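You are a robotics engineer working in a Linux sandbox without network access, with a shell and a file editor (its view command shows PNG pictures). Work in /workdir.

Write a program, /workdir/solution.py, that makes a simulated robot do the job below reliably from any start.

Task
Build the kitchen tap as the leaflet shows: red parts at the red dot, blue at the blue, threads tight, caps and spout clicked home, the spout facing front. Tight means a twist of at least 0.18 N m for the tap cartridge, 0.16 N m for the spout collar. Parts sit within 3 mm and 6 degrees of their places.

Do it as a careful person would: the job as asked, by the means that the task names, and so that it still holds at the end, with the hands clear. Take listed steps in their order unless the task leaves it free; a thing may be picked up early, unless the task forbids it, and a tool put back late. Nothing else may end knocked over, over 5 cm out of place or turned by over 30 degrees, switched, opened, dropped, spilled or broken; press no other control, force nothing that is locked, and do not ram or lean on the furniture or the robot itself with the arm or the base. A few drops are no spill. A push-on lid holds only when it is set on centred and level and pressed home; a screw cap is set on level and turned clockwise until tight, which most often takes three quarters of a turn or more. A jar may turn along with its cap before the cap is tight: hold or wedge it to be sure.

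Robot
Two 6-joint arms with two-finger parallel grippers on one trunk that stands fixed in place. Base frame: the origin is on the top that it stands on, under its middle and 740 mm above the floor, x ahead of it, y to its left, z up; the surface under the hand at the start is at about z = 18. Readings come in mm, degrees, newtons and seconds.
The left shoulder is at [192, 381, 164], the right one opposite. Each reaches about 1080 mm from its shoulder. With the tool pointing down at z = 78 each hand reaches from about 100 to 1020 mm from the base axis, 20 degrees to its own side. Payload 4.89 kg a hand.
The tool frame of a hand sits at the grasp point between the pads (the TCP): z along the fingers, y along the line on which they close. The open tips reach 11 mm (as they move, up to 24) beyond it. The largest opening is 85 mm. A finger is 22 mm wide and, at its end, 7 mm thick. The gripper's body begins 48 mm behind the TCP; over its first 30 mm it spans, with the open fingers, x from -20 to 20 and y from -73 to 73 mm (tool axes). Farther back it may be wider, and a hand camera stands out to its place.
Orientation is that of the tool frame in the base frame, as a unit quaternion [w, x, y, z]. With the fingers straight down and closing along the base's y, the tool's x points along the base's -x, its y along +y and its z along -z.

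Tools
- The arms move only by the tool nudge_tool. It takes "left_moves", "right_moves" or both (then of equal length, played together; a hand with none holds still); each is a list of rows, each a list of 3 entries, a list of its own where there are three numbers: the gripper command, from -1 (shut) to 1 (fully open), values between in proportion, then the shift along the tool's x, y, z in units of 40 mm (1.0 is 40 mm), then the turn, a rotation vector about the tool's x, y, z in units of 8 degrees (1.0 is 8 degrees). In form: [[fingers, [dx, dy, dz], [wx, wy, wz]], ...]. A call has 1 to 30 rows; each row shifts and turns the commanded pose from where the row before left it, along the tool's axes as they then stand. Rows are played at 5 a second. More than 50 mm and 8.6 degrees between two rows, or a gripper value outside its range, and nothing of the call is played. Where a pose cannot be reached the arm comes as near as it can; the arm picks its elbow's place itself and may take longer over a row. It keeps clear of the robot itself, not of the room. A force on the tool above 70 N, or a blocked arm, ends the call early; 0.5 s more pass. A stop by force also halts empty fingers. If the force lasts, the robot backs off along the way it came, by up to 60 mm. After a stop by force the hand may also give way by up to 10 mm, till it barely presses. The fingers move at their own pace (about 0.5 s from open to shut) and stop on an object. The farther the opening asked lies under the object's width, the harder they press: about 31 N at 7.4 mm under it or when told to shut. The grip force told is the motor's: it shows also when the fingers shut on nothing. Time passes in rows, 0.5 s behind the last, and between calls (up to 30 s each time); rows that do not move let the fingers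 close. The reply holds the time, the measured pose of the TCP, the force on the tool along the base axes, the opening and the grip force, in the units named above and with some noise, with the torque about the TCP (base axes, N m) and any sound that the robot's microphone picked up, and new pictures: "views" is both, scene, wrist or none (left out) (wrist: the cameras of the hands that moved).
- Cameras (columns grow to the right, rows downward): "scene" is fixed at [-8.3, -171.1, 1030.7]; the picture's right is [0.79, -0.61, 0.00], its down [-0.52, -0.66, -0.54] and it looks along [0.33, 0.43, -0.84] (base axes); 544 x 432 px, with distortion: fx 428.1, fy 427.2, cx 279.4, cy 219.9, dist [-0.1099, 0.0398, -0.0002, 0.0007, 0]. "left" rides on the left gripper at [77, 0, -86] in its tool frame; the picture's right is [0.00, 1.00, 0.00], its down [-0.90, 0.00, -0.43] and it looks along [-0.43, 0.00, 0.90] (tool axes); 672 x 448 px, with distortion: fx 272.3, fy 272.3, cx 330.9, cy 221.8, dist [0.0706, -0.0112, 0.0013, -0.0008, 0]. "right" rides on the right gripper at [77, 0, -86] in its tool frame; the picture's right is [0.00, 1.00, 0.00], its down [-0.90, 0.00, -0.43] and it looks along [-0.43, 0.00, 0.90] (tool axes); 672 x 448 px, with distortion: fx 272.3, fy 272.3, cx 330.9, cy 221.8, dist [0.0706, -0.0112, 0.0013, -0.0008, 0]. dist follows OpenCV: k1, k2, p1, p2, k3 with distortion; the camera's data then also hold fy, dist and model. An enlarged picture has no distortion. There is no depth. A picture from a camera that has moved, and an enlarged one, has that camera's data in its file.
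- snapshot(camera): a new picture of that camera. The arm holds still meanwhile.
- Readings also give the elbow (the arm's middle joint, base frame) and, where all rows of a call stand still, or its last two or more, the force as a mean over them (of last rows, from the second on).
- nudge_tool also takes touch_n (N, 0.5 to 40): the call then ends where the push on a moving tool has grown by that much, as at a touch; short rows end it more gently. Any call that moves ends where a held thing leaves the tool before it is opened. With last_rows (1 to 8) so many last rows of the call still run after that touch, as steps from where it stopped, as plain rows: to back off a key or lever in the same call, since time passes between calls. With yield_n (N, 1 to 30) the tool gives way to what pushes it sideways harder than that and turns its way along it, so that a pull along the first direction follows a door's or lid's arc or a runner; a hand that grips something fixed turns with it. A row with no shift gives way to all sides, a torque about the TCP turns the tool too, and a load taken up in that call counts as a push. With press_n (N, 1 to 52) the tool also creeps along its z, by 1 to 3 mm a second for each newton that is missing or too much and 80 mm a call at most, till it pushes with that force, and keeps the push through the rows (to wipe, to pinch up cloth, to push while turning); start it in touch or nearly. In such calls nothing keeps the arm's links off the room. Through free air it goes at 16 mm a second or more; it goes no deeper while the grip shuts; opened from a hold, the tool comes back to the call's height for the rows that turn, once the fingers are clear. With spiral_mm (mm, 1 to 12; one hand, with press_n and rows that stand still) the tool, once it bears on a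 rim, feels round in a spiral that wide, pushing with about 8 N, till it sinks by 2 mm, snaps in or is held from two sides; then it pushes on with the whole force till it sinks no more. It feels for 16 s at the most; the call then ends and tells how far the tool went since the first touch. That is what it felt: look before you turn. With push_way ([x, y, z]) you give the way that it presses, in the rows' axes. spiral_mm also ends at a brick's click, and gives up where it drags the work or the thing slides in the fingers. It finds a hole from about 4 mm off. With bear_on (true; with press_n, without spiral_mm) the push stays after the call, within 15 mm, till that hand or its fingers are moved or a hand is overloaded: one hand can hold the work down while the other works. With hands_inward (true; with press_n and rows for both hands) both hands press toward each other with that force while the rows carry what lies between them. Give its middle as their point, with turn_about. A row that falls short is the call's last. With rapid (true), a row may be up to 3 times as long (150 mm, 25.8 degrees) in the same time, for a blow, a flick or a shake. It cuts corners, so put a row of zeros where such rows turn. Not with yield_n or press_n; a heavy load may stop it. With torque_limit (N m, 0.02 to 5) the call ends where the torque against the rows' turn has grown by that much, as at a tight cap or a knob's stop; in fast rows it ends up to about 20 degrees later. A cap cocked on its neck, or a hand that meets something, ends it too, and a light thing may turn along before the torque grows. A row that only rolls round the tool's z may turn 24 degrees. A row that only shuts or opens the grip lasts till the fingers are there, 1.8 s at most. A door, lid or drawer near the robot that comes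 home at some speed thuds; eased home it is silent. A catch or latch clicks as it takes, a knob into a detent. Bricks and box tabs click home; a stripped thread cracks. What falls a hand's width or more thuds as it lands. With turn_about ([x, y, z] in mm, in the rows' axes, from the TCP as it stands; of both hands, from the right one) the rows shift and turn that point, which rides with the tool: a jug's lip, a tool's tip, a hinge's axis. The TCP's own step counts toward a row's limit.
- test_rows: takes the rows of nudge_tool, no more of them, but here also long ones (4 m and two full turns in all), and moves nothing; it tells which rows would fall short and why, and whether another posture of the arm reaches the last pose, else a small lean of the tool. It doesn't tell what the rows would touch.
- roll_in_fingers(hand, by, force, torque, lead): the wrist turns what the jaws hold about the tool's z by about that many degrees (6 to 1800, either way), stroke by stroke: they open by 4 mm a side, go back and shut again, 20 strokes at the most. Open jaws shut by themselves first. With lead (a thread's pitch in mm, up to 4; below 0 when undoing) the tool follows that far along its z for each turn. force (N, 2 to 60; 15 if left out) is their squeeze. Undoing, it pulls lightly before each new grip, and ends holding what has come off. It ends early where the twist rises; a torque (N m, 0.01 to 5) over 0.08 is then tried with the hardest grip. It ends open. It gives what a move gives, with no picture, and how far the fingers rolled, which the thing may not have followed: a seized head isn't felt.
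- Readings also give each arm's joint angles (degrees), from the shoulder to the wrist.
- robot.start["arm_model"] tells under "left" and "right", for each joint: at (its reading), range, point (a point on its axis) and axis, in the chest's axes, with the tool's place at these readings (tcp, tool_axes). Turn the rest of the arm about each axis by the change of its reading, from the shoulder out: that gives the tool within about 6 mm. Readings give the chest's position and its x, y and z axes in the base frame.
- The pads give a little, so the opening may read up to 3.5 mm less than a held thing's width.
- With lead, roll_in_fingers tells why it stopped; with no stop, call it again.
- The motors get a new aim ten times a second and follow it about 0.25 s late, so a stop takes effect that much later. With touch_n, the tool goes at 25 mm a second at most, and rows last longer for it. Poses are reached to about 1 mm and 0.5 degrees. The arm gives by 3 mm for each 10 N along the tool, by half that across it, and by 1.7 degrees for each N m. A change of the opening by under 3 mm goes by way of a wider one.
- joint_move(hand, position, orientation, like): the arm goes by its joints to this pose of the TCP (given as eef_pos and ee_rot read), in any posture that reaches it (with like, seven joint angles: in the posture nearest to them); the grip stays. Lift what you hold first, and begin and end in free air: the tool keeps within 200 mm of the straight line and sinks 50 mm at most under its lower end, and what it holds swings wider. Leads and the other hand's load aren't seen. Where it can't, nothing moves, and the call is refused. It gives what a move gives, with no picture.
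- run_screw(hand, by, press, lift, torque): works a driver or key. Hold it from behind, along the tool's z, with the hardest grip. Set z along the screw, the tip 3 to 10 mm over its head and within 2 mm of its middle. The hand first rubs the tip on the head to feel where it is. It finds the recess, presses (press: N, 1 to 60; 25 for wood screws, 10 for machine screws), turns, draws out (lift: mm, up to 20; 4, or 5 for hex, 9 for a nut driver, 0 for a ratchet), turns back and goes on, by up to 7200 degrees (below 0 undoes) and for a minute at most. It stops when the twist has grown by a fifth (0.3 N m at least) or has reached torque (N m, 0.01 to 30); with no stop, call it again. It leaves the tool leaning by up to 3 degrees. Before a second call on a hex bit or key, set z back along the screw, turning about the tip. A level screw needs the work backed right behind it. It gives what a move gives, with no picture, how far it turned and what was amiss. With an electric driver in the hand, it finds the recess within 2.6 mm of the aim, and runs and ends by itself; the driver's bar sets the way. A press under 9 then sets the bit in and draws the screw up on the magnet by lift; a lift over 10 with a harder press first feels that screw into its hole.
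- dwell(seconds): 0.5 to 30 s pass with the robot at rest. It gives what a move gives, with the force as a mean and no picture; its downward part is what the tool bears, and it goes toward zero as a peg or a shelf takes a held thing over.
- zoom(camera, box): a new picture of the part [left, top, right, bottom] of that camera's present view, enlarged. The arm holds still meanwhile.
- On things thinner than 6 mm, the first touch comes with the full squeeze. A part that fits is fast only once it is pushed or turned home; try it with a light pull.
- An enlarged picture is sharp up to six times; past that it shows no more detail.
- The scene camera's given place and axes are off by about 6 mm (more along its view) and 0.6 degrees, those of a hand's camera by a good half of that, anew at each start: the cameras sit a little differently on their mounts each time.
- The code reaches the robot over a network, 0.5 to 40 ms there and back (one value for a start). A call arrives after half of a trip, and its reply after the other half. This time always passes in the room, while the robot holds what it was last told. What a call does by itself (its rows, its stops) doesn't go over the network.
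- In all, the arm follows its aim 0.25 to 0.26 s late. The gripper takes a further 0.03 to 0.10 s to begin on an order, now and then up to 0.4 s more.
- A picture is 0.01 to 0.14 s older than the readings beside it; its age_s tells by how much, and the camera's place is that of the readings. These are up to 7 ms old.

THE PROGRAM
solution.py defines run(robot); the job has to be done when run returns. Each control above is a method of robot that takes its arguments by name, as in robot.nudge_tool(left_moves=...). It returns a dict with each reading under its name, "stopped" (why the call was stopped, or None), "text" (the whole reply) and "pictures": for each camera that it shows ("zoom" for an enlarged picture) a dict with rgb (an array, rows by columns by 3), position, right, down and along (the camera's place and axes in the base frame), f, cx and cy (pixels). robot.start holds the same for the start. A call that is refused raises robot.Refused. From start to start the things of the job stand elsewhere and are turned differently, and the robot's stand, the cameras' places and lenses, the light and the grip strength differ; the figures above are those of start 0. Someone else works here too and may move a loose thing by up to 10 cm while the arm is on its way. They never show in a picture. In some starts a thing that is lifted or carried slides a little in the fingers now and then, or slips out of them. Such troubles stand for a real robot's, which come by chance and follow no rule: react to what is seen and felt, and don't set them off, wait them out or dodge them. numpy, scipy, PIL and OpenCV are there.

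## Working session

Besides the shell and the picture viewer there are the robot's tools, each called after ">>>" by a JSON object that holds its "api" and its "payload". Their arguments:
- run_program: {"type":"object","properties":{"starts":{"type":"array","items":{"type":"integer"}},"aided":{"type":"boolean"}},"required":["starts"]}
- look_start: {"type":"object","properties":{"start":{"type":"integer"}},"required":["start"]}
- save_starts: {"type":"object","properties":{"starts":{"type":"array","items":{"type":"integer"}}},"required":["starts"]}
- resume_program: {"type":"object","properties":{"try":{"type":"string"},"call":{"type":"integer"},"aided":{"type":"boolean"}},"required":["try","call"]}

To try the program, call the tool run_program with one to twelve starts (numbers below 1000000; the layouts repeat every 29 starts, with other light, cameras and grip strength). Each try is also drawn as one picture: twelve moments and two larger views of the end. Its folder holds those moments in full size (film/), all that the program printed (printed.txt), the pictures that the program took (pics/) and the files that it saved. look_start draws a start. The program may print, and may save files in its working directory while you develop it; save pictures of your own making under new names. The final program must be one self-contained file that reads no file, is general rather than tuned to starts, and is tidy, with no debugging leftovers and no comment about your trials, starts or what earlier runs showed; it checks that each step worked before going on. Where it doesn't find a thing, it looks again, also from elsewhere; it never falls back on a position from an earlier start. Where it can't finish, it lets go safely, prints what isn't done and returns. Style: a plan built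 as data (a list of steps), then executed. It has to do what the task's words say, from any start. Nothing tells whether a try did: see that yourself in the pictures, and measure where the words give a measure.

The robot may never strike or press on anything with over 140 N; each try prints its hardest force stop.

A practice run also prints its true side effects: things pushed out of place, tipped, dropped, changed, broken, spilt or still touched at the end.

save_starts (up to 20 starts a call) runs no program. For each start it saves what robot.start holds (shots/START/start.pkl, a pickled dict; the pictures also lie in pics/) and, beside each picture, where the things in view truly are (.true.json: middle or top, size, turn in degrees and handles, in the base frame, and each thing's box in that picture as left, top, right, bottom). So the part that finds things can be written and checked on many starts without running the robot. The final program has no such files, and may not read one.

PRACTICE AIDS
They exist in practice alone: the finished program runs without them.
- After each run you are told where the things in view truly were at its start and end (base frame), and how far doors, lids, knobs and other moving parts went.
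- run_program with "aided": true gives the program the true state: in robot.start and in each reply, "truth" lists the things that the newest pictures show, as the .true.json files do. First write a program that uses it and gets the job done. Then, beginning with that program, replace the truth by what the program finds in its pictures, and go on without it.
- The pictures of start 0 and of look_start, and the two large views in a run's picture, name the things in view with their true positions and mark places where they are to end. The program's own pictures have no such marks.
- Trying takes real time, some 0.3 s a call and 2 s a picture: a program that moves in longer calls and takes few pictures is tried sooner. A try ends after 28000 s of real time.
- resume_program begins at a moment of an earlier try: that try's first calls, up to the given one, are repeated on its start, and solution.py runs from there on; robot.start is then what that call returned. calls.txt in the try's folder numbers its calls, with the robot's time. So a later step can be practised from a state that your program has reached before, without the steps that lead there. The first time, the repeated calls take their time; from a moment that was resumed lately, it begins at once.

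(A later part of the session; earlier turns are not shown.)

```bash
cd /workdir/dev; sed -n 1,420p p5_task.py
```

```text
# ---------------------------------------------------------------------------------------------
# Getting about and finding things
# ---------------------------------------------------------------------------------------------

PARKING = shift(300, -680, 420) @ DOWN
LOOKOUTS = [(380, 320), (420, 0), (380, 640), (620, 320), (420, -250)]

# Viewpoints are given by distance, pitch and yaw.
OVERVIEW = (480, 10, 0)
CALIBRATION_VIEWS = [(240, 0, 0), (260, 30, 75), (250, 45, 35), (250, 45, -35), (260, 30, -75)]
SURVEY_VIEWS = [(545, 12, 0), (500, 20, 55), (500, 20, -55)]

FAINT, LIKELY, CLEAR = 0.25, 0.36, 0.66  # grades of a match
SLACK, SLACK_ANGLE = 2.3, 3.5  # how far a fitted part may seem to be from its place


class Scout:
    """Moves the working hand about and keeps track of where things are."""

    def __init__(self, robot, wanted):
        self.hand, self.idle_hand = Hand("left", robot), Hand("right", robot)
        self.wanted = wanted  # (kind, port) for each part of the tap
        self.station = None
        self.held = None  # the part in the fingers, with its pose in the tool frame
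        self.upset = set()  # the kinds of which a part may have toppled

    def way_to(self, goal, onward=(), least_room=0.1):
        """A clear way to the goal from which the onward poses are in reach, or None."""
        hand, load = self.hand, [hand_balls(round(self.hand.width))]
        load.append(as_balls(self.held.hull) if self.held else hand_balls(round(hand.opening)))
        obstacles = Obstacles(self.station.solids() if self.station else BENCH + CAMERA_POLE)
        ways = hand.routes(hand.aim, goal, np.vstack(load), obstacles, least_room)
        return next((way for way in islice(ways, 0, 5, 2) if hand.reaches([*way, *onward])), None)

    def go_to_look(self, stands):
        """Goes, with open fingers, to the first of these poses that there is a way to."""
        self.hand.opening = FULL_OPENING
        for stand in stands:
            way = self.way_to(stand, least_room=ROOM / 2)
            if way:
                return self.hand.follow(way)
        raise OutOfSight("the camera cannot be brought to see the place")

    def face(self, target, distance, pitch, yaw):
        """Points the camera at the target, from this side or from the nearest that is open."""
        detours = product((1, 1.25), (0, -12, 12, -24), (0, 30, -30, 60, -60, 100, -100))
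        self.go_to_look(self.hand.aimed_at(target, farther * distance, pitch + tip, yaw + swivel)
                        for farther, tip, swivel in detours)

    def look_round(self, part, margin):
        """Two slanting views of a part, from sides that are open and take little travel."""
        hand, views = self.hand, []
        blockers = Obstacles(self.station.solids(without=part))
        stands = [hand.aimed_at(part.middle, 190 + part.kind.shape.radius, pitch, yaw)
                  for pitch in (45, 30) for yaw in range(0, 360, 20)]

        def bearing(stand):
            return hand.eye_at(stand) - part.middle

        def cost(stand):
            hidden = blockers.hide(part.hull[::3], hand.eye_at(stand)).mean()
            apart = angle_between(bearing(stand), bearing(hand.aim)) if views else 0
            return (hand.travel(stand) + 500 * hidden - 8 * angle_between(bearing(stand), UP)
                    - 50 * min(apart, 50))

        for _ in range(2):
            self.go_to_look(sorted(stands, key=cost))
            views.append(hand.look(part.surroundings(margin)))
            note("  from", heading(bearing(hand.aim)), angle_between(bearing(hand.aim), UP), hand.joints)
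        return views

    def park_idle_hand(self):
        hand = self.idle_hand
        raised = hand.raised(hand.aim, PARKING[2, 3])
        hand.follow(straight(hand.aim, raised) + hand.swing(raised, PARKING)[::-3][::-1])

    def find_tap(self):
        for x, y in LOOKOUTS:
            self.face((x, y, BOARD_TOP), 580, 10, 0)
            view = self.hand.look(list(product((x - 230, x + 140), (y - 380, y + 380), [DOT_TOP])))
            matches = ranked(spot_tap(view))
            if matches:
                self.station = Station(matches[0].pose)
                return
        raise Trouble("the tap's body is not in sight")

    def look_at_holder(self):
        """Looks whether the spout stands in its holder, and how it is turned."""
        station = self.station
        above = carry(station.tap, SPOUT_HOLDER + 100 * UP)
        self.face(above, 420, 15, -30)
        view = self.hand.look(above + 140 * np.vstack([np.eye(3), -np.eye(3)]))
        guesses = [Match(view.likeness(SPOUT.shape, pose[None])[0], pose)
                   for pose in map(station.in_holder, range(0, 360, 6))]
        match = ranked(fit([view], SPOUT.shape, guess.pose, (4, 4, 1, 0.5, 0.5, 4), station.solids())
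                       for guess in ranked(guesses)[:3])[0]
        note("spout", match.score, heading(match.pose[:3, 0]))
        if match.score > LIKELY:
            station.loose.append(Part(SPOUT, station.in_holder(heading(match.pose[:3, 0]))))

    def calibrate(self):
        """Finds out exactly how the camera sits on the hand and where the tap is."""
        hand, station = self.hand, self.station
        first_guess, sightings = (hand.mount, station.tap), []
        marked = [*product((-65, -15), (-112, 112), [DOT_TOP]), (25, 0, THREAD_TOP)]
        for viewpoint in [OVERVIEW, *CALIBRATION_VIEWS]:
            self.face(carry(station.tap, (-30, 0, DOT_TOP)), *viewpoint)
            view = hand.look(carry(station.tap, marked))
            for shape, place in LANDMARKS:
                pose, blockers = station.tap @ shift(*place), placed(station.tap, DECK + SIDE_PORTS)
                match = fit([view], shape, pose, (3, 3, 5, 0, 0, 0), blockers,
                            frame=along(origin(pose), view.eye), rounds=16)
                if match.score > CLEAR:
                    seen = carry(inverse(view.camera), origin(match.pose))
                    sightings.append((view.tool, place, seen[:2] / seen[2]))
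            if sightings:
                hand.mount, station.tap, misses = solve_mount(sightings, *first_guess)
        if len(sightings) < 9 or np.median(misses) > 0.4:
            raise Trouble("the camera could not be calibrated on the tap")
        note("calibrated", len(sightings), np.median(misses), misses.max(), origin(station.tap), heading(station.tap[:3, 0]))

    def survey(self, viewpoint):
        """Looks over the work station for the parts that are not on the tap, and gives the views."""
        station, views = self.station, []
        missing = Counter(kind for kind, port in self.wanted if (kind, port) not in station.built)
        if missing[SPOUT] and not station.loose_of(SPOUT):
            self.look_at_holder()
        for side in (-1, 1):
            self.face(carry(station.tap, (30, side * 190, BOARD_TOP)), *viewpoint)
            for xs in ((-120, 170), (-360, -70)):
                corners = list(product(xs, (-40 * side, 420 * side), [BOARD_TOP]))
                views.append(self.hand.look(carry(station.tap, corners)))
        station.forget(*SEARCH_ORDER)
        for kind in filter(missing.get, SEARCH_ORDER):
            count = missing[kind]
            for match in search(views, kind.shape, kind.rests, USUAL_FLOORS, station, count + 3):
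                part = Part(kind, match.pose)
                if (len(station.loose_of(kind)) < count and match.score > LIKELY
                        and all(norm(part.middle - other.middle) > 14 for other in station.loose)):
                    station.loose.append(part)
                    note("  seen", kind.name, match.score, part.middle, tilt_of(part.pose))
        return views

    def measure(self, part, views):
        """Corrects the pose of a loose part, and tells whether the views really show it."""
        kind, station = part.kind, self.station
        blockers, holder = station.solids(without=part), carry(station.tap, SPOUT_HOLDER)
        if kind is SPOUT and norm(origin(part.pose) - holder) < 8:
            match = fit(views, kind.shape, part.pose, (2, 2, 1, 0.5, 0.5, 3), blockers)
            pose = station.in_holder(heading(origin(match.pose @ on_arch(150)) - holder))
        else:
            floor = next((floor for floor in FLOORS if abs(floor - part.bottom) < 2), None)
            spread = kind.shape.spread * [1, 1, 0.6 if floor is None else 0.12, 1, 1, 0.6]
            match = fit(views, kind.shape, part.pose, spread, blockers, floor)
            pose = resting(kind, match.pose, floor)
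        note("measure", kind.name, match.score, carry(match.pose, kind.shape.middle), tilt_of(match.pose), match.floor)
        if match.score > kind.sure:
            part.pose = pose
        return match.score > kind.sure

    def study(self, part):
        """Close views that show the part, whose pose is corrected."""
        kind, shape = part.kind, part.kind.shape
        self.face(part.middle, 210 + shape.radius, 0, 0)
        views = [self.hand.look(part.surroundings(15))]
        if kind not in self.upset and self.measure(part, views):
            return views
        views += self.look_round(part, 25)
        turns = tilted(range(0, 181, 18), 18, {HANDLE: (0, 30, 60), SPOUT: ()}.get(kind, (0,)))
        guesses = [part.pose, *(shape.centred(part.middle, axes) for axes in turns)]
        blockers = self.station.solids(without=part)
        part.pose = fit_any(views, shape, guesses, (4, 4, 5), blockers).pose
        either_way = [shape.centred(part.middle, part.pose @ turn(y=flip)) for flip in (0, 180)]
        matches = ranked(fit(views, shape, pose, shape.spread / 2, blockers) for pose in either_way)
        part.pose = matches[0].pose
        note("study", kind.name, matches[0].score, matches[1].score, part.middle, tilt_of(part.pose))
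        if not self.measure(part, views):
            raise OutOfSight("it is not there")
        return views

    def trace_spout(self, place):
        """The best match for the spout, if the patch of brass seen at this place is its plug."""
        shape, blockers = SPOUT.shape, self.station.solids()
        views = self.look_round(Part(SPOUT, shape.centred(place, turn(x=90))), 30)
        plug = shift(*crossing(views, "brass", place))
        guesses = [plug @ axes @ shift(z=PLUG_LENGTH / 2) for axes in tilted(range(42, 139, 8), 6)]
        stem = fit_any(views, STEM, guesses, (3, 3, 3), blockers)
        guesses = [stem.pose @ turn(z=roll) for roll in range(0, 360, 4)]
        note("stem", origin(plug), stem.score, origin(stem.pose), stem.pose[:3, 2])
        return fit_any(views, shape, guesses, (1, 1, 1), blockers)

    def suspects(self, kind, views):
        """Matches for a part of this kind that lies in an unusual way or place."""
        if kind is SPOUT:
            for place in chain(*(spots(view, "brass", BOARD_TOP) for view in views)):
                with suppress(OutOfSight):
                    yield self.trace_spout(place)
        else:
            rests = kind.rests + kind.odd_rests
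            yield from search(views, kind.shape, rests, FLOORS, self.station, 16)[:6]

    def candidates(self, kind, near):
        """Loose parts that may be of this kind: those known, then those that surveys turn up."""
        station = self.station
        for viewpoint in [None, *SURVEY_VIEWS]:
            views = self.survey(viewpoint) if viewpoint else []
            yield from sorted(station.loose_of(kind), key=lambda part: norm(part.middle - near))
            for match in self.suspects(kind, views):
                note("  suspect", kind.name, match.score, carry(match.pose, kind.shape.middle), tilt_of(match.pose))
                if match.score > FAINT:
                    station.loose.append(Part(kind, match.pose))
                    yield station.loose[-1]

    def find(self, kind, near):
        """A loose part of this kind, and the close views that show it."""
        searched = []
        for part in self.candidates(kind, near):
            if all(norm(part.middle - place) > 10 for place in searched):
                searched.append(part.middle)
                with suppress(OutOfSight):
                    return part, self.study(part)
            self.station.loose.remove(part)
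        raise Trouble(f"no {kind.name} is to be seen")

    def examine(self, kind, port):
        """The part of this kind on the port, or None. It counts as built if it sits straight."""
        station, shape = self.station, kind.shape
        home = station.on_port(port, kind.home) @ turn(z=kind.yaws[0])
        for part in station.askew(kind, port):
            station.loose.remove(part)
        expected = station.built.setdefault((kind, port), Part(kind, home))
        views = self.look_round(expected, 10 + (kind.entry - kind.home) / 2)
        del station.built[kind, port]
        guesses = [home @ shift(z=rise) @ turn(z=yaw) for yaw in range(0, shape.period or 1, 15)
                   for rise in np.arange(0, kind.entry - kind.home + 4, 8)]
        match = fit_any(views, shape, guesses, (1.5, 1.5, 3), station.solids())
        part, change = Part(kind, match.pose), inverse(home) @ match.pose
        note("examine", kind.name, match.score, origin(change), turn_vector(change))
        if match.score < kind.sure:
            return None
        off = max(norm(origin(change)[:2]), part.pose[2, 3] - kind.seat)
        if off < SLACK and tilt_of(change) < SLACK_ANGLE:
            station.built[kind, port] = part
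        else:
            station.loose.append(part)
        return part


# ---------------------------------------------------------------------------------------------
# Building
# ---------------------------------------------------------------------------------------------

LIGHT_PUSH = 3.0
CLEAR_HEIGHT = 260.0  # above it the open fingers are not round any small part


@dataclass(eq=False)
class Load(Part):
    """A part in the fingers, with its pose in the tool frame."""
    target: Target


class Builder(Scout):
    """Takes the parts and fits them on the tap."""

    def __init__(self, robot, wanted):
        super().__init__(robot, wanted)
        self.barred = []  # poses of the tool that were out of reach or did not work

    def start_afresh(self):
        self.barred, self.hand.clicked = [], False

    def planner(self, without=None):
        return Planner(self.hand, self.station.solids(without), self.barred)

    def carried(self):
        return Part(self.held.kind, self.hand.pose @ self.held.pose)

    def go_before(self, tool, stand):
        """Goes to the stand, if there is a way there and on to the pose of the tool."""
        way = self.way_to(stand, onward=[tool])
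        if way:
            self.hand.follow(way)
        else:
            note("barred")
            self.barred.append(tool)
        return bool(way)

    def come_in(self, tool, way_in):
        """Feels its way in to the pose of the tool, from the given side."""
        self.barred.append(tool)
        self.hand.settle(shift(*(10 - HOVER) * way_in) @ tool)
        self.hand.slide(shift(*-4 * way_in) @ tool, touch=8)
        self.barred.pop()

    def grip(self, tool, band):
        hand = self.hand
        hand.settle(tool)
        hand.set_opening(band.width - band.squeeze)
        note("closed", hand.width, band.width, origin(inverse(hand.pose) @ tool), hand.read("ft_force"), hand.read("grip_force"))
        if not hand.gripping or abs(hand.width - band.width) > 3:
            self.barred.append(tool)
            raise Trouble("the fingers did not close on it")

    def plan_taking(self, part, target):
        """A grasp for the target, else for a spot where the part can be taken better, or None."""
        kind, planner = part.kind, self.planner(without=part)
        fitting = [band for band in kind.bands if band.tips is not None]

        def direct(pose):
            return target.seats and list(planner.grasps(Part(kind, pose), fitting, [target]))

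        moves, spare = tee(planner.grasps(part, kind.bands, self.station.asides(part)))
        helpful = (grasp for grasp in moves if direct(grasp.target.seats[0]))
        return next(chain(direct(part.pose), helpful, spare), None)

    def take_neighbour(self, part):
        """Picks up the loose part that is most in the way of this one, to lay it aside."""
        others = [other for other in self.station.loose if other.kind not in (WASHER, SPOUT)
                  and 0 < norm(other.middle - part.middle) < HOVER]
        if not others:
            raise Trouble("there is no way to take it")
        nearest = min(others, key=lambda other: norm(other.middle - part.middle))
        self.take(nearest.kind, nearest.middle, ASIDE)

    def take(self, kind, near, target):
        """Picks up a part of this kind for the target, or else what is in its way."""
        hand, looked = self.hand, False
        part, views = self.find(kind, near)
        for _ in range(12):
            grasp = self.plan_taking(part, target)
            if not grasp and target is ASIDE:
                raise Trouble("there is no way to take what lies beside it")
            if not grasp:
                return self.take_neighbour(part)
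            hand.opening, hover = grasp.opening, grasp.tool @ shift(z=-HOVER)
            note("grasp", grasp.cost, grasp.band.width, grasp.opening, 180 - tilt_of(grasp.tool), 180 - tilt_of(inverse(part.pose) @ grasp.tool), grasp.target is target)
            if looked and alike(hand.aim, hover, 12) and hand.reaches([grasp.tool]):
                break
            if self.go_before(grasp.tool, hover):
                looked = True
                if not self.measure(part, [*views, hand.look(part.surroundings(15))]):
                    raise Trouble("it is no longer where it was")
        else:
            raise Trouble("it is out of reach")
        if abs(hand.width - grasp.opening) > 2:
            hand.set_opening(grasp.opening)
        self.come_in(grasp.tool, grasp.tool[:3, 2])
        self.grip(grasp.tool, grasp.band)
        off = origin(inverse(hand.pose) @ grasp.tool) * [1, 0, 1]
        hand.slide(shift(z=PLUG_LENGTH + 12 if kind is SPOUT else 18) @ hand.aim, touch=20)
        self.held = Load(kind, shift(*off) @ inverse(grasp.tool) @ part.pose, grasp.target)
        self.station.loose.remove(part)

    def check_hold(self):
        """Looks whether the part has slid or swung between the fingers."""
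        hand, part = self.hand, self.carried()
        shape, views = part.kind.shape, [hand.look(part.surroundings(15))]
        pads, sight = hand.pose @ shift(z=tip_reach(hand.width) - 6), part.middle - views[0].eye

        def refit(pose, way, slide, drift, swing):
            sway, frame = 30 / shape.radius, pads @ turn(y=heading((way @ pads[:3, :3])[[2, 0]]))
            spread = (drift, 0.3, slide, sway / 3, sway * swing + 0.5, 0.5)
            return fit(views, shape, pose, spread, [], frame=frame)

        def moved(match):
            return carry(match.pose @ inverse(part.pose), origin(pads)) - origin(pads)

        firm, sunk = refit(part.pose, sight, 0.1, 0.8, 1), refit(part.pose, UP, 4, 0.2, 3)
        has_sunk = -moved(sunk)[2] > max(2, shape.radius / 20) and sunk.score > firm.score - 0.01
        match = loose = sunk if has_sunk else firm
        for far in (4, 10, 4, 2):
            loose = ranked([loose, refit(loose.pose, sight, far, far, far)])[0]
        note("in hand", part.kind.name, firm.score, moved(firm), sunk.score, moved(sunk), loose.score, moved(loose), tilt_of(inverse(part.pose) @ loose.pose))
        aside = norm(np.cross(moved(loose) - has_sunk * moved(sunk), unit(sight)))
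        if loose.score > match.score + 0.1 or aside > 2.5:
            match = loose
        note("  chose", "firm" if match is firm else "sunk" if match is sunk else "loose")
        if not hand.gripping or match.score < LIKELY:
            raise Trouble("it is not to be seen between the fingers")
        self.held.pose = inverse(hand.pose) @ match.pose

    def plan_putting(self):
        """The pose of the tool for putting the held part down: aside, if not on its target."""
        held, planner = self.held, self.planner()
        for held.target in chain([held.target], self.station.asides(self.carried())):
            tool = planner.placing(held.target, held.pose, self.hand.width).tool
            if tool is not None:
                return tool
        raise Trouble("there is no way to put it down")

    def bring_over(self):
        """Carries the held part to just above its target, and gives the pose to go down to."""
        hand, looked = self.hand, False
        for _ in range(12):
            tool = self.plan_putting()
            entry = shift(z=self.held.target.rise + 3) @ tool
            if looked and alike(hand.aim, shift(z=17) @ entry, 3):
                hand.settle(entry)
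                return tool
            if self.go_before(tool, shift(z=17) @ entry):
                looked = True
                self.check_hold()
        raise Trouble("it cannot be brought to its place")

    def put_down(self):
        """Pushes the held part on its target, feeling round for the way in if need be."""
        hand, tool = self.hand, self.bring_over()
        kind, port = self.held.kind, self.held.target.port
        force = kind.push if port else LIGHT_PUSH

        def excess():
            return hand.pose[2, 3] - tool[2, 3]

        note("over", origin(self.carried().pose) - origin(self.held.target.seats[0]), 180 - tilt_of(hand.pose))
        hand.clicked = False
        hand.press(force, excess())
        note("pressed", excess(), hand.clicked, hand.read("ft_force"))
```

```bash
cd /workdir/dev; sed -n '421,$p' p5_task.py
```

```text
        if port and excess() > SLACK and not hand.clicked:
            hand.creep(-UP, force, spiral_mm=3)
            hand.press(force, excess())
            note("spiral", excess(), hand.clicked, hand.read("ft_force"))
        if excess() > 2 * SLACK and not hand.clicked:
            raise Trouble(f"it stopped {excess():.0f} mm short of its seat")
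        if port:
            self.station.built[kind, port] = self.carried()
        else:
            self.station.loose.append(Part(kind, self.carried().pose))
            self.upset.add(kind)
        self.held = None

    def let_go(self):
        if self.hand.gripping:
            self.hand.set_opening(self.hand.width + RELEASE_PLAY)

    def back_off(self):
        """Lifts the hand. It lets go of what it does not carry, and gives up a load that sticks."""
        hand, load = self.hand, self.held
        hand.aim, self.held = hand.pose, None
        if load:
            hand.slide(shift(z=HOVER) @ hand.aim, touch=20)
            self.held = load
        else:
            self.let_go()
            hand.follow(straight(hand.aim, shift(z=HOVER) @ hand.aim, stride=10))

    def reach_down(self, part, seats, opening):
        """Brings the open fingers straight down round a part on the tap, as if it had these poses."""
        hand, band = self.hand, part.kind.bands[0]
        held = inverse(shift(band.x, 0, band.tips + tip_reach(band.width)) @ DOWN)
        target = Target(seats, ledge=part.kind.ledge)
        tool = self.planner(without=part).placing(target, held, band.width).tool
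        self.let_go()
        if tool is None or not alike(hand.pose, tool, 4):
            self.back_off()
            hand.opening = opening
            if tool is None or not self.go_before(tool, shift(z=HOVER) @ tool):
                raise Trouble("it is out of reach")
            self.come_in(tool, -UP)
        return tool

    def regrip(self, kind, port):
        """Takes hold of a part that sits on the tap."""
        part, band = self.station.built[kind, port], kind.bands[0]
        seat = self.station.on_port(port, np.clip(part.pose[2, 3], kind.home, kind.seat))
        seats = [pose_of(origin(seat), turn(z=heading(part.pose[:3, 0]) + yaw)) for yaw in band.yaws]
        self.grip(self.reach_down(part, seats, band.width + GRASP_PLAY), band)

    def centre(self, washer, port):
        """Slides a washer from the port's rim into its recess by closing the fingers round it."""
        seat, width = self.station.on_port(port, WASHER.seat), WASHER.bands[0].width
        off = (washer.middle - origin(seat))[:2]
        seats = [pose_of(origin(seat), turn(z=heading(off) + side)) for side in (-90, 90)]
        self.hand.settle(self.reach_down(washer, seats, width + GRASP_PLAY + 2 * norm(off)))
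        for play in (2 * norm(off) + 4, 1, RELEASE_PLAY):
            self.hand.set_opening(width + play)
            note("centre", self.hand.width, self.hand.read("grip_force"), self.hand.read("ft_force"))

    def set_on(self, kind, port):
        """Fetches a part and pushes it on its port, by way of the board if it has to."""
        if kind is WASHER and self.station.askew(kind, port):
            return self.centre(self.station.askew(kind, port)[0], port)
        for _ in range(4):
            if (kind, port) in self.station.built:
                return
            if not self.held:
                target = self.station.target(kind, port)
                self.take(kind, origin(target.seats[0]), target)
            self.put_down()
            if (kind, port) not in self.station.built:
                self.back_off()
        raise Trouble("it cannot be taken in a way that fits")

    def tighten(self, kind, port):
        hand, part = self.hand, self.station.built[kind, port]
        self.regrip(kind, port)
        hand.press(kind.push)
        for _ in range(4):
            before = hand.pose[2, 3]
            tight = hand.roll(*kind.thread)
            part.pose = shift(z=hand.pose[2, 3] - before) @ part.pose
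            note("rolled", tight, part.pose[2, 3], hand.reading.get("fingers rolled"), hand.reading["stopped"])
            if tight:
                return
        raise Trouble("it does not become tight")

    def click_home(self, kind, port):
        """Presses harder if no click was heard yet; if there still is none, tries a light pull."""
        hand = self.hand
        if not hand.clicked:
            self.regrip(kind, port)
            hand.press(2 * kind.push)
            note("pressed harder", hand.clicked)
        if not hand.clicked and hand.creep(UP, LIGHT_PUSH, rows=4) > SLACK:
            raise Trouble("it does not click home")

    def inspect(self, kind, port):
        """Steps back, looks whether the part is home, and turns it if it points the wrong way."""
        hand, station = self.hand, self.station
        for _ in range(3):
            if hand.opening < FULL_OPENING:
                self.back_off()
            part, home = self.examine(kind, port), station.on_port(port, kind.home)
            if (kind, port) not in station.built or abs(part.pose[2, 3] - kind.home) > SLACK:
                raise Trouble("it does not sit right")
            yaw = heading((inverse(home) @ part.pose)[:3, 0])
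            part.pose = home @ turn(z=yaw)
            twist = wrapped(kind.yaws[0] - yaw, kind.shape.period) if kind.shape.period else 0
            if abs(twist) < SLACK_ANGLE:
                return
            self.regrip(kind, port)
            hand.slide(home @ turn(z=twist) @ inverse(home) @ hand.aim, touch=15)
            part.pose = home @ turn(z=yaw + twist)
            hand.press(kind.push)
        raise Trouble("it cannot be turned the right way")

    def withdraw(self):
        self.face(carry(self.station.tap, (0, 0, PORT_TOP)), *OVERVIEW)

    def recover(self, kind=None, port=None):
        """Brings the hand into the open after a failure, and looks how things stand now."""
        hand = self.hand
        hand.act("dwell", seconds=1)
        hand.aim = hand.pose
        if not hand.gripping:
            self.held = None
        if hand.pose[2, 3] < CLEAR_HEIGHT or (hand.gripping and not self.held):
            self.back_off()
        if kind and not self.held:
            self.upset.add(kind)
            if not self.examine(kind, port):
                self.station.forget(kind)

    def give_up(self):
        """Lays aside what the hand holds, and lifts the hand."""
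        with suppress(Trouble):
            self.recover()
            if self.held:
                self.held.target = ASIDE
                self.put_down()
        with suppress(Trouble):
            if self.held:
                self.hand.press(LIGHT_PUSH, self.carried().bottom)
            self.held = None
            self.back_off()


def note(*words):
    pass


# ---------------------------------------------------------------------------------------------
# The plan
# ---------------------------------------------------------------------------------------------

Step = namedtuple("Step", "title actions arguments", defaults=((),))


def fitting(kind, port, *fastening):
    actions = [Builder.set_on, *fastening, Builder.inspect]
    return Step(f"fit the {kind.name} at the {port} port", actions, (kind, port))


SIDES = ("red", "blue")
PLAN = [
    Step("park the idle hand", [Builder.park_idle_hand]),
    Step("find the tap's body", [Builder.find_tap, Builder.look_at_holder, Builder.calibrate]),
    *[fitting(WASHER, side) for side in SIDES],
    *[fitting(CARTRIDGE[side], side, Builder.tighten) for side in SIDES],
    *[fitting(SHROUD, side) for side in SIDES],
    *[fitting(HANDLE, side) for side in SIDES],
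    *[fitting(CAP[side], side, Builder.click_home) for side in SIDES],
    fitting(COLLAR, "middle", Builder.tighten),
    fitting(SPOUT, "middle", Builder.click_home),
    *[Step(f"check the {side} handle", [Builder.inspect], (HANDLE, side)) for side in SIDES],
    Step("take the hand away", [Builder.withdraw]),
]
ATTEMPTS = 6


def carry_out(builder, step):
    """Tries the step until it works, and tells whether it did."""
    builder.start_afresh()
    for attempt in range(ATTEMPTS):
        try:
            note("==", step.title)
            if attempt:
                builder.recover(*step.arguments)
            for action in step.actions:
                action(builder, *step.arguments)
            return True
        except Trouble as trouble:
            print(f"Attempt {attempt + 1} to {step.title}: {trouble}")
            note("TROUBLE", trouble)
    return False


def run(robot):
    builder = Builder(robot, {step.arguments for step in PLAN if step.arguments})
    for number, step in enumerate(PLAN):
        if not carry_out(builder, step):
            builder.give_up()
            print("Not done:", "; ".join(step.title for step in PLAN[number:]))
            return
    print("The tap is built.")
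```

```bash
cd /workdir/dev; cat p4_parts.py; cat p2_vision.py
```

```text
# ---------------------------------------------------------------------------------------------
# The parts, and what is known of the work station
# ---------------------------------------------------------------------------------------------

ALL_ROUND, CROSSWISE, DIAGONAL = range(0, 360, 15), range(0, 360, 90), range(45, 360, 90)

Thread = namedtuple("Thread", "pitch torque")


def tilted(tilts, step=30, rolls=(0,)):
    """Turns that tilt z by these angles towards all sides, about a step apart."""
    return [turn(z=yaw) @ turn(y=tilt) @ turn(z=roll) for tilt in tilts for roll in rolls
            for yaw in np.linspace(0, 360, 2 + int(359 / step * np.sin(np.radians(tilt))))[:-1]]


UPRIGHT, TOPPLED = tilted([0]), tilted([40, 140, 180], 45) + tilted([90], 20)


@dataclass(frozen=True, eq=False)
class Band:
    """A stretch of a part, between two heights, on which the pads may close."""
    width: float
    low: float
    high: float
    tips: float = None  # how low the finger tips may be; without it the band is not for fitting
    yaws: range = ALL_ROUND  # how the hand may be turned about the part
    lean: float = 100  # how far it may lean from the part's axis
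    x: float = 0  # the band's distance from the part's axis
    squeeze: float = 8  # how much narrower than the band the fingers are asked to close
    bite: float = 4  # how far from the pads' edges the band should be
    graze: float = 0  # how much closer than usual the tips may come to what is under the part


@dataclass(frozen=True, eq=False)
class Kind:
    """A kind of part. Its heights on the tap: just clear of it, pushed on, and fully home."""
    name: str
    shape: Shape
    bands: list
    entry: float
    seat: float
    home: float
    rests: list  # how it usually lies
    odd_rests: list  # how else it may lie after a fall
    aside: tuple = (0, 90, 180)  # the tilts with which it may be laid aside
    yaws: range = ALL_ROUND  # how it may be turned on the tap
    ledge: float = PORT_TOP  # the height at which the finger tips would meet the tap
    push: float = 6
    thread: Thread = None
    sure: float = 0.66  # how well it has to match from close by
    least_tilt: float = 3  # a smaller tilt cannot be told from none


def cartridge_kind(colour):
    bands = [Band(23, 35, 42, tips=34), Band(8, 52, 62, tips=44.5), Band(30, 20, 22, lean=180)]
    return Kind(f"{colour} cartridge", cartridge_shape(colour), bands, entry=103, seat=90.4,
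                home=82.7, rests=tilted([0, 77, 100], 12), odd_rests=tilted([30, 55, 125]),
                aside=(0, 77, 100), thread=Thread(pitch=2, torque=0.26), sure=0.55)


def cap_kind(colour):
    bands = [Band(20.5, 5, 12, tips=3.5), Band(20.5, 3, 12, lean=180)]
    return Kind(f"{colour} cap", cap_shape(colour), bands, entry=159, seat=146.3, home=146.3,
                rests=UPRIGHT, odd_rests=TOPPLED, ledge=144, push=14)


WASHER = Kind("washer", washer_shape(),
              [Band(31.6, 0.5, 2.5, tips=-2.5, squeeze=5),
               Band(31.6, 0.5, 0.5, tips=-0.7, lean=30, squeeze=3.5, bite=1, graze=2.5)],
              entry=104.1, seat=100, home=100, rests=UPRIGHT, odd_rests=tilted([35, 70]),
              aside=(0,), push=3, least_tilt=10)
SHROUD = Kind("shroud", shroud_shape(), [Band(39, 8, 17, tips=6.5), Band(39, 4, 14, lean=180)],
              entry=159, seat=104, home=104, rests=UPRIGHT, odd_rests=TOPPLED)
HANDLE = Kind("handle", handle_shape(),
              [Band(58, 6, 12, tips=3.5, yaws=CROSSWISE),
               Band(33, 6, 12, tips=3.5, yaws=DIAGONAL, lean=10),
               Band(58, 8, 10, yaws=CROSSWISE, lean=180)],
              entry=159, seat=129.5, home=129.5, rests=tilted([0], rolls=range(0, 90, 10)),
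              odd_rests=tilted([35, 70], 45, rolls=(0, 45)), aside=(0, 70, 180), yaws=DIAGONAL)
COLLAR = Kind("collar", collar_shape(), [Band(41.5, 9, 17, tips=7.5), Band(41.5, 4, 14, lean=180)],
              entry=108, seat=100.3, home=94.3, rests=UPRIGHT, odd_rests=TOPPLED,
              thread=Thread(pitch=1.5, torque=0.24))
SPOUT = Kind("spout", spout_shape(),
             [Band(21, 140, 160, tips=136, yaws=[0], x=6),
              *(Band(21, low, low + 20, tips=low - 1, yaws=[90, 270]) for low in (100, 70))],
             entry=146, seat=112, home=112, rests=[], odd_rests=[], yaws=[180], push=16, sure=0.52)
STEM = stem_shape()
CARTRIDGE = {colour: cartridge_kind(colour) for colour in ("red", "blue")}
CAP = {colour: cap_kind(colour) for colour in ("red", "blue")}
PORTS = {"red": PORT_OFFSET, "blue": -PORT_OFFSET, "middle": 0.0}

# A kind comes before those that could be mistaken for a piece of it.
SEARCH_ORDER = [*CARTRIDGE.values(), COLLAR, HANDLE, WASHER, SHROUD, *CAP.values()]


@dataclass(eq=False)
class Part:
    kind: Kind
    pose: np.ndarray

    @property
    def middle(self):
        return carry(self.pose, self.kind.shape.middle)

    @property
    def hull(self):
        return carry(self.pose, self.kind.shape.hull)

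    @property
    def bottom(self):
        return self.hull[:, 2].min()

    @property
    def solids(self):
        return placed(self.pose, self.kind.shape.solids)

    def surroundings(self, margin):
        """The corners of a space round the part."""
        return self.middle + np.vstack([np.eye(3), -np.eye(3)]) * (self.kind.shape.radius + margin)


def resting(kind, pose, floor):
    """The pose set down on the floor, if there is one; a slight tilt is taken for none."""
    shape, axis = kind.shape, pose[:3, 2]
    if kind is WASHER and axis[2] < 0:  # it is the same from both sides
        axis = -axis
    tilt = angle_between(axis, UP)
    if tilt < kind.least_tilt:
        axes = turn(z=heading(pose[:3, 0]) if shape.period else 0)
    else:
        axes = pose if shape.period else turn(z=heading(axis)) @ turn(y=tilt)
    pose = shape.centred(carry(pose, shape.middle), axes)
    return pose if floor is None else shape.set_down(pose, floor)


# Where a part is to be put: the poses that will do, the length of the way down to them, the height
# at which the finger tips would be stopped, and the port, if it is on the tap.
Target = namedtuple("Target", "seats rise ledge port", defaults=(0, BOARD_TOP, None))
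ASIDE = Target(seats=[])


class Station:
    """Where the tap stands, which parts lie loose, and which are on the tap."""

    def __init__(self, tap):
        self.tap, self.loose, self.built = tap, [], {}

    def on_port(self, port, height):
        return self.tap @ shift(0, PORTS[port], height)

    def target(self, kind, port):
        seats = [self.on_port(port, kind.seat) @ turn(z=yaw) for yaw in kind.yaws]
        return Target(seats, kind.entry - kind.seat, kind.ledge, port)

    def in_holder(self, yaw):
        """The pose of the spout that stands in its holder, where it leans towards its outlet."""
        return shift(*carry(self.tap, SPOUT_HOLDER)) @ turn(z=yaw) @ turn(y=2.3)

    def loose_of(self, kind):
        return [part for part in self.loose if part.kind is kind]

    def askew(self, kind, port):
        """The loose parts of this kind that lie on the port without sitting right."""
        return [part for part in self.loose_of(kind) if part.bottom > DOT_TOP
                and norm((part.middle - origin(self.on_port(port, 0)))[:2]) < kind.shape.radius]

    def forget(self, *kinds):
        self.loose = [part for part in self.loose if part.kind not in kinds]

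    def solids(self, without=None, fixtures=FIXTURES):
        parts = [part for part in [*self.loose, *self.built.values()] if part is not without]
        return sum((part.solids for part in parts), placed(self.tap, fixtures) + CAMERA_POLE)

    def may_rest(self, places, floor):
        """At which of these places the middle of a part could be that lies on this floor."""
        x, y, _ = carry(inverse(self.tap), places).T
        over_floor = places * [1, 1, 0] + (floor + 2) * UP
        borne = abs(Obstacles(placed(self.tap, SUPPORTS)).distances(over_floor).min(0) - 2) < 1.5
        free = Obstacles(self.solids(fixtures=UPRIGHTS)).distances(places).min(0) > 4
        return borne & free & (abs(y) < 480) & (x > -400) & (x < 260)

    def free_spots(self, count):
        """The places on the board that have the most room round them."""
        grid = product(range(-100, 101, 20), range(-200, 201, 20), [BOARD_TOP])
        places = carry(self.tap, list(grid))
        things = Obstacles(self.solids(fixtures=UPRIGHTS + BLOCK + PEGS))
        room = things.distances(places + 20 * UP).min(0)
        for _ in range(count):
            spot = places[np.argmax(room)]
            room = np.minimum(room, norm(places - spot, axis=1) / 3)
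            yield spot

    def asides(self, part):
        """Targets at which the part could be laid aside."""
        kind = part.kind
        if kind is SPOUT:
            yield Target([self.in_holder(yaw) for yaw in range(-120, -30, 20)], PLUG_LENGTH)
            return
        for tilt, spot, yaw in product(kind.aside, self.free_spots(3), range(180, 540, 60)):
            if abs(tilt - tilt_of(part.pose)) < 115 and (tilt or yaw == 180):
                pose = kind.shape.centred(spot, turn(z=yaw) @ turn(y=tilt))
                yield Target([kind.shape.set_down(pose @ turn(z=roll), BOARD_TOP)
                              for roll in ALL_ROUND])


# ---------------------------------------------------------------------------------------------
# Planning how to take a part and how to set it down
# ---------------------------------------------------------------------------------------------

HOVER = 80.0  # how far the hand stands back from a part to look at it
LEAST_GAP, GOOD_GAP = 1.2, 6.0
GRASP_PLAY, LEAST_PLAY, RELEASE_PLAY = 13.0, 7.0, 9.0  # how much wider than a part the fingers open

Hold = namedtuple("Hold", "cost band tool")
Grasp = namedtuple("Grasp", "cost band tool opening target")
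Placing = namedtuple("Placing", "cost tool")


def cheapest(*choices):
    return min(choices, key=lambda choice: choice.cost)


def tip_poses(band, lean):
    """Where the middle of the finger tips could be, in the part's frame, with the hand leaning."""
    leaning, side = turn(y=lean) @ DOWN, -1 if lean < 0 else 1
    if band.tips is None:
        return [shift(z=(band.low + band.high) / 2) @ leaning @ shift(x, 0, depth)
                for x in (0, -4, 4, -7, 7) for depth in (3.5, 7)]
    return [shift(side * overhang, 0, band.tips) @ leaning @ shift(side * PAD_HALF)
            for overhang in (11, 9, 7, 5, 3, 1, -0.5, -2, -3.5, -5, -7)]


def holds(band, leans):
    """Poses of the tool in the part's frame in which the pads cover the band well."""
    line = np.linspace((0, 0, band.low), (0, 0, band.high), 7)
    for tips in chain(*(tip_poses(band, lean) for lean in leans if abs(lean) <= band.lean)):
        x, _, z = carry(inverse(tips), line).T
        cover = np.clip(np.minimum(PAD_HALF - abs(x), -z) / band.bite, 0, 1).mean()
        if cover > 0.6:
            cost = 20 * (1 - cover) + 1.5 * max(0, 7 + z.mean()) + abs(x.mean()) / 2
            yield Hold(cost + 130 / band.width + 6 * band.graze, band,
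                       shift(band.x) @ tips @ shift(z=-tip_reach(band.width)))


def lean_cost(tool):
    lean = np.degrees(np.arccos(np.clip(-tool[2, 2], -1, 1)))
    return lean / 10 + (lean / 15) ** 2


class Planner:
    """Weighs poses of the hand among the solids round it; barred poses have been found wanting."""

    def __init__(self, hand, solids, barred):
        self.hand, self.obstacles, self.barred = hand, Obstacles(solids), barred

    def strain(self, tool):
        """A cost that favours an upright hand, an unturned wrist and the hand's present turn."""
        joints = self.hand.joints_for(tool)
        if joints is None or any(alike(tool, pose, 15) for pose in self.barred):
            return np.inf
        return lean_cost(tool) + abs(joints[5]) / 60 + 2 * (not alike(tool, self.hand.aim, 200))

    def crowding(self, stations):
        """A cost that grows as the hand, in these (pose, opening), comes closer to things."""
        least = GOOD_GAP
        for tool, opening in stations:
            least = min(least, self.hand.gap(tool, hand_balls(opening), self.obstacles))
            if least < LEAST_GAP:
                return np.inf
        return (GOOD_GAP - least) ** 2 / 2 + GOOD_GAP - least

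    def placing(self, target, held, width):
        """The best pose of the tool that brings the held part down on the target."""
        tips = list(product((-PAD_HALF, PAD_HALF), (-width / 2, width / 2), [tip_reach(width)]))
        tools = [shift(z=max(0, target.ledge - carry(tool, tips)[:, 2].min())) @ tool
                 for tool in (seat @ inverse(held) for seat in target.seats)]
        best = Placing(np.inf, None)
        for strain, tool in sorted(zip(map(self.strain, tools), tools), key=lambda pair: pair[0]):
            if strain + 1 < best.cost:
                way = [(shift(z=up) @ tool, round(width + RELEASE_PLAY))
                       for up in np.linspace(3, target.rise + HOVER, 4)]
                best = cheapest(best, Placing(strain + self.crowding(way), tool))
        return best

    def taking(self, tool, band, opening, itself):
        """The crowding in coming in to this pose of the tool, closing on the band and lifting."""
        raised = shift(z=band.graze) @ tool
        lift = [(shift(z=up) @ raised, band.width) for up in (0, 30, 60)]
        approach = [(raised @ shift(z=-back), opening) for back in (0, 12, 25, 50, HOVER)]
        if itself.gap(carry_balls(tool, hand_balls(opening))) < 0.3:
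            return np.inf
        return self.crowding(lift[:1] + approach + lift[1:])

    def grasps(self, part, bands, targets):
        """For each target that allows it, the best way to take the part by one of the bands."""
        leans = {side * lean for lean in (5, 15, *range(0, 180, 10), round(tilt_of(part.pose)))
                 for side in (-1, 1)}
        poses = [(hold, part.pose @ turn(z=yaw) @ hold.tool)
                 for band in bands for hold in holds(band, leans) for yaw in band.yaws]
        rated = [(hold.cost + self.strain(tool), hold, tool)
                 for hold, tool in poses if tool[2, 2] < -0.4]
        options = sorted(((cost + GRASP_PLAY - play, hold, tool, hold.band.width + play)
                          for cost, hold, tool in rated for play in (GRASP_PLAY, LEAST_PLAY)),
                         key=lambda option: option[0])
        itself, takings = Obstacles(part.solids), {}
        for target in targets:
            placings, best = {}, Grasp(np.inf, None, None, None, target)
            for k, (least_cost, hold, tool, opening) in enumerate(options):
                to_come = placings.get(id(hold)) or lean_cost(target.seats[0] @ hold.tool)
                if least_cost + to_come + 1 >= best.cost:
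                    continue
                if k not in takings:
                    takings[k] = least_cost + self.taking(tool, hold.band, opening, itself)
                if takings[k] < best.cost:
                    if id(hold) not in placings:
                        placing = self.placing(target, inverse(hold.tool), hold.band.width)
                        placings[id(hold)] = placing.cost
                    cost = takings[k] + placings[id(hold)]
                    best = cheapest(best, Grasp(cost, hold.band, tool, opening, target))
            if best.band:
                yield best


# ---------------------------------------------------------------------------------------------
# Finding shapes in pictures
# ---------------------------------------------------------------------------------------------

DIRECTIONS, STEPS_PER_PIXEL = 12, 4

Sketch = namedtuple("Sketch", "edges tangents faces colours share")
Match = namedtuple("Match", "score pose floor", defaults=[None])


def colour_shares(rgb):
    """For each known colour, how surely each pixel has it."""
    red, green, blue = np.log(np.moveaxis(rgb, 2, 0) + 8)
    misfits = [(red - green - r) ** 2 + (blue - green - b) ** 2 for r, b in TINTS.values()]
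    return softmax(np.array(misfits) / -0.012, axis=0)


def edge_distances(rgb):
    """By direction, row and column: the steps to the nearest faint and the nearest strong edge."""
    levels = 500 * np.log(rgb + 80)
    across, down = (cv2.Sobel(levels, -1, *order).astype(np.int16) for order in ((1, 0), (0, 1)))
    faint = max(20, 2.2 * np.percentile(np.hypot(across, down).max(2), 35))
    distances = np.empty((DIRECTIONS, *rgb.shape[:2], 2), np.uint8)
    for strength, limit in enumerate((faint, 75)):
        edges = np.nonzero(cv2.Canny(across, down, limit, 1.7 * limit, L2gradient=True))
        runs = down[edges] - 1j * across[edges]
        direction = np.angle((runs ** 2).sum(1)) / (2 * np.pi) * DIRECTIONS
        for k in range(DIRECTIONS):
            blank = np.ones(rgb.shape[:2], np.uint8)
            blank[edges] = np.abs(wrapped(direction - k, DIRECTIONS)) > 1.2
            steps = STEPS_PER_PIXEL * cv2.distanceTransform(blank, cv2.DIST_L2, 5)
            distances[k, ..., strength] = steps.round().clip(0, 255)
    return distances


class View:
    """An enlarged picture from a hand camera."""

    def __init__(self, picture, tool, mount, arm_solids):
        rgb = cv2.GaussianBlur(picture["rgb"].astype(np.float32), (0, 0), 1.0)
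        self.colour_shares, self.edge_distances = colour_shares(rgb), edge_distances(rgb)
        self.size = np.array(rgb.shape[1::-1])
        self.focal, self.centre = picture["f"], np.array([picture["cx"], picture["cy"]]) - 0.5
        self.tool, self.camera, self.arm_solids = tool, tool @ mount, arm_solids
        self.eye = origin(self.camera)

    def project(self, points):
        local = (points - self.eye) @ self.camera[:3, :3]
        return local[..., :2] / np.maximum(local[..., 2:], 1) * self.focal + self.centre

    def on_level(self, pixels, height):
        """The points at this height that are seen at these pixels."""
        rays = np.column_stack([(pixels - self.centre) / self.focal, np.ones(len(pixels))])
        rays = rays @ self.camera[:3, :3].T
        return self.eye + rays * (height - self.eye[2]) / rays[:, 2:]

    def frames(self, points):
        pixels = self.project(points)
        return np.all((pixels > 0) & (pixels < self.size - 1), axis=-1)

    def sample(self, layers, which, pixels):
        columns, rows = np.moveaxis(np.clip(pixels + 0.5, 0, self.size - 1).astype(int), -1, 0)
        return layers[which, rows, columns]

    def sketch(self, shape, pose, blockers=None, detail=14):
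        """What this view would show of the shape, in the shape's frame."""
        eye, spacing = carry(inverse(pose), self.eye), min(shape.radius, 40) / detail
        edges, tangents = shape.edges(eye, spacing)
        faces, colours = shape.faces(eye, 2.5 * spacing)
        points = carry(pose, np.vstack([edges, faces]))
        shown = np.ones(len(points), bool)
        if blockers is not None:
            hidden = Obstacles(blockers + self.arm_solids).hide(points, self.eye)
            shown = self.frames(points) & ~hidden
        on_edge, on_face = np.split(shown, [len(edges)])
        return Sketch(edges[on_edge], tangents[on_edge], faces[on_face], colours[on_face],
                      on_edge.mean())

    def agreement(self, sketch, poses, tolerance):
        """How well edges and colours agree with the picture, from 0 to 1, for each pose."""
        if len(sketch.edges) < 8 or not len(sketch.faces):
            return np.zeros((2, len(poses)))
        edges, ahead, faces = (
            self.project(points @ poses[:, :3, :3].swapaxes(1, 2) + poses[:, None, :3, 3])
            for points in (sketch.edges, sketch.edges + sketch.tangents, sketch.faces))
        runs = ahead - edges
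        direction = np.round(np.arctan2(runs[..., 1], runs[..., 0]) / np.pi * DIRECTIONS)
        misses = self.sample(self.edge_distances, direction.astype(int) % DIRECTIONS, edges)
        reach = max(1.2, tolerance * self.focal / norm(origin(poses[0]) - self.eye))
        return np.array([(1 / (1 + (misses / (STEPS_PER_PIXEL * reach)) ** 2)).mean((1, 2)),
                         self.sample(self.colour_shares, sketch.colours, faces).mean(1)])

    def likeness(self, shape, poses, blockers=None):
        """Rough scores for poses of the shape that differ by short shifts only."""
        sketch = self.sketch(shape, poses.mean(0), blockers, detail=8)
        edges, colours = self.agreement(sketch, poses, shape.leeway)
        return edges * np.minimum(1, 0.3 + colours)


def ranked(matches):
    return sorted(matches, key=lambda match: -match.score)


def mismatch(shape, pose, other):
    """How far the shape's axis in one pose is from its axis in the other, at the worse end."""
    ends = shape.middle + np.outer([-1, 1], UP) * shape.radius
    return norm(carry(pose, ends) - carry(other, ends), axis=1).max()


def distinct(shape, matches, apart):
    """The matches from the best on, without those that are much like a better one."""
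    given = []
    for match in ranked(matches):
        if all(mismatch(shape, match.pose, other) > apart for other in given):
            given.append(match.pose)
            yield match


def shifted(pose, offsets):
    poses = np.tile(pose, (len(offsets), 1, 1))
    poses[:, :3, 3] += offsets
    return poses


def rate(views, shape, pose, blockers):
    """How well the pictures show the shape in this pose, from 0 to 1."""
    sketches = [view.sketch(shape, pose, blockers) for view in views]
    edges, colours = sum(sketch.share * view.agreement(sketch, pose[None], 0.6)[:, 0]
                         for view, sketch in zip(views, sketches))
    seen = max(0.3, sum(sketch.share for sketch in sketches))
    return edges / seen * min(1, 0.3 + 2 * colours / seen)


def fit(views, shape, pose, spread, blockers, floor=None, frame=None, rounds=20):
    """The best match near a pose, resting on the floor if there is one.

    The pose may be off by the spread: three shifts along the frame's axes, three turns about them.
    """
    frame = pose_of(carry(pose, shape.middle)) if frame is None else frame

    def varied(changes):
        turns = np.tile(np.eye(4), (len(changes), 1, 1))
        turns[:, :3, :3] = Rotation.from_rotvec(changes[:, 3:], degrees=True).as_matrix()
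        poses = frame @ turns @ inverse(frame) @ pose
        if floor is not None:
            poses[:, 2, 3] = floor - (poses[:, 2, :3] @ shape.hull.T).min(1)
        poses[:, :3, 3] += changes[:, :3] @ frame[:3, :3].T
        return poses

    random = np.random.default_rng(0)
    best, scatter = np.zeros((1, 6)), np.diag(spread)
    for k, tolerance in enumerate(np.geomspace(0.6 * max(*spread[:3], 1), 0.15, rounds)):
        if k % 3 == 0:
            sketches = [view.sketch(shape, varied(best)[0], blockers) for view in views]
        changes = best + random.normal(size=(120, len(scatter))) @ scatter
        poses, weights = varied(changes), np.array([1, min(0.6, tolerance / 4)])
        scores = sum(sketch.share * weights @ view.agreement(sketch, poses, tolerance)
                     for view, sketch in zip(views, sketches))
        scores -= 0.003 * ((changes / np.maximum(spread, 1e-6)) ** 2).sum(1)
        leaders = changes[np.argsort(-scores)[:14]]
        best, scatter = leaders.mean(0, keepdims=True), (leaders - best) / np.sqrt(len(leaders))
    found = varied(best)[0]
    return Match(rate(views, shape, found, blockers), found, floor)


def fit_any(views, shape, guesses, scatter, blockers):
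    """The best match near any of many guesses, whose places may be off by the scatter."""
    offsets, rough = np.random.default_rng(0).normal(size=(250, 3)) * scatter, []
    for poses in (shifted(guess, offsets) for guess in guesses):
        scores = sum(view.likeness(shape, poses, blockers) for view in views)
        rough.append(Match(scores.max(), poses[scores.argmax()].copy()))
    return ranked(fit(views, shape, match.pose, shape.spread, blockers)
                  for match in islice(distinct(shape, rough, shape.leeway), 6))[0]


def likely_pixels(view, shape):
    """A grid of the pixels that have the shape's colours and edges of all directions near them."""
    per_mm = view.focal / view.eye[2]
    stride, reach = max(1, round(1.1 * shape.leeway * per_mm)), shape.radius * per_mm
    likely = view.edge_distances[:, ::stride, ::stride, 0].max(0) < 1.1 * STEPS_PER_PIXEL * reach
    for colour in shape.colours:
        share = view.colour_shares[colour, ::stride, ::stride]
        likely &= cv2.GaussianBlur(share, (0, 0), reach / stride / 2.5) > 0.1 / len(shape.colours)
    return np.argwhere(likely)[:, ::-1] * stride


def scan(view, shape, rests, floors, station):
    """Rough matches for the shape lying, turned like one of the rests, on one of the floors."""
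    pixels = likely_pixels(view, shape)

    @cache
    def tiles(floor, height):
        places = view.on_level(pixels, height)
        places = places[station.may_rest(places, floor)]
        return [places[np.all(places // 70 == tile, axis=1)]
                for tile in np.unique(places // 70, axis=0)]

    for rest, floor in product(rests, floors):
        pose = shape.set_down(rest, floor)
        middle = carry(pose, shape.middle)
        for places in tiles(floor, round(middle[2], 1)):
            poses = shifted(pose, places - middle)
            scores = view.likeness(shape, poses)
            for k in np.argsort(-scores)[:40]:
                if scores[k] > 0.3:
                    yield Match(scores[k], poses[k].copy(), floor)


def search(views, shape, rests, floors, station, most):
    """The best matches of the shape anywhere in the views, in different poses."""
    rough = [match for view in views for match in scan(view, shape, rests, floors, station)]
    taken, matches = Obstacles(station.solids(fixtures=UPRIGHTS + DECK)), []
    for _, pose, floor in islice(distinct(shape, rough, shape.radius / 2), 12 * most):
        if len(matches) < most and taken.gap(as_balls(carry(pose, shape.hull))) > -3 * shape.leeway:
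            seen_in = [view for view in views if view.frames(carry(pose, shape.middle))]
            sway = abs(pose[2, 2]) < 0.999
            spread = shape.spread * [1, 1, 0, 0.6 * sway, 0.6 * sway, 0.6]
            matches.append(fit(seen_in or views, shape, pose, spread, station.solids(), floor,
                               rounds=12))
    return ranked(matches)


def spots(view, colour, height):
    """Where the patches of a colour lie, if they are at this height."""
    mask = (view.colour_shares[COLOURS.index(colour)] > 0.5).astype(np.uint8)
    _, _, stats, centres = cv2.connectedComponentsWithStats(mask)
    places = view.on_level(centres[1:], height)
    areas = stats[1:, cv2.CC_STAT_AREA] * ((view.eye[2] - height) / view.focal) ** 2
    return places[(areas > 150) & (areas < 2500)]


def crossing(views, colour, near):
    """The place, not far from near, at which two views both show a patch of the colour."""
    pairs = [pair for height in range(5, 130, 5)
             for pair in product(*(spots(view, colour, height) for view in views))]
    misfits = [norm(one - other) + norm(one - near) / 10 for one, other in pairs]
    return np.mean(pairs[np.argmin(misfits)], axis=0) if pairs else near


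def spot_tap(view):
    """Rough poses of the tap, from its two dots and the brass thread behind them."""
    for red, blue, thread in product(spots(view, "red", DOT_TOP), spots(view, "blue", DOT_TOP),
                                     spots(view, "brass", THREAD_TOP - 5)):
        between = shift(*(red + blue) / 2) @ turn(z=heading(red - blue) - 90)
        tap = between @ shift(DOT_OFFSET, 0, -DOT_TOP)
        misfit = abs(norm(red - blue) - 2 * PORT_OFFSET) + norm((thread - origin(tap))[:2])
        if misfit < 18:
            yield Match(-misfit, tap)


def solve_mount(sightings, mount, tap):
    """The camera's pose on the hand and the tap's pose that explain (tool, landmark, ray) best."""
    def corrected(values):
        return (mount @ shift(*values[:3]) @ turn(*values[3:6]),
                tap @ shift(*values[6:9]) @ turn(z=values[9]))

    def misses(values):
        new_mount, new_tap = corrected(values)
        seen = [(carry(inverse(tool @ new_mount) @ new_tap, place), ray)
                for tool, place, ray in sightings]
        return np.array([point[:2] - ray * point[2] for point, ray in seen])

    likely = np.array([6, 6, 6, 0.6, 0.6, 0.6, 30, 30, 2, 5])
    values = least_squares(lambda v: np.r_[misses(v).ravel() / 0.15, v / likely], np.zeros(10),
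                           loss="soft_l1").x
    return *corrected(values), norm(misses(values), axis=1)
```

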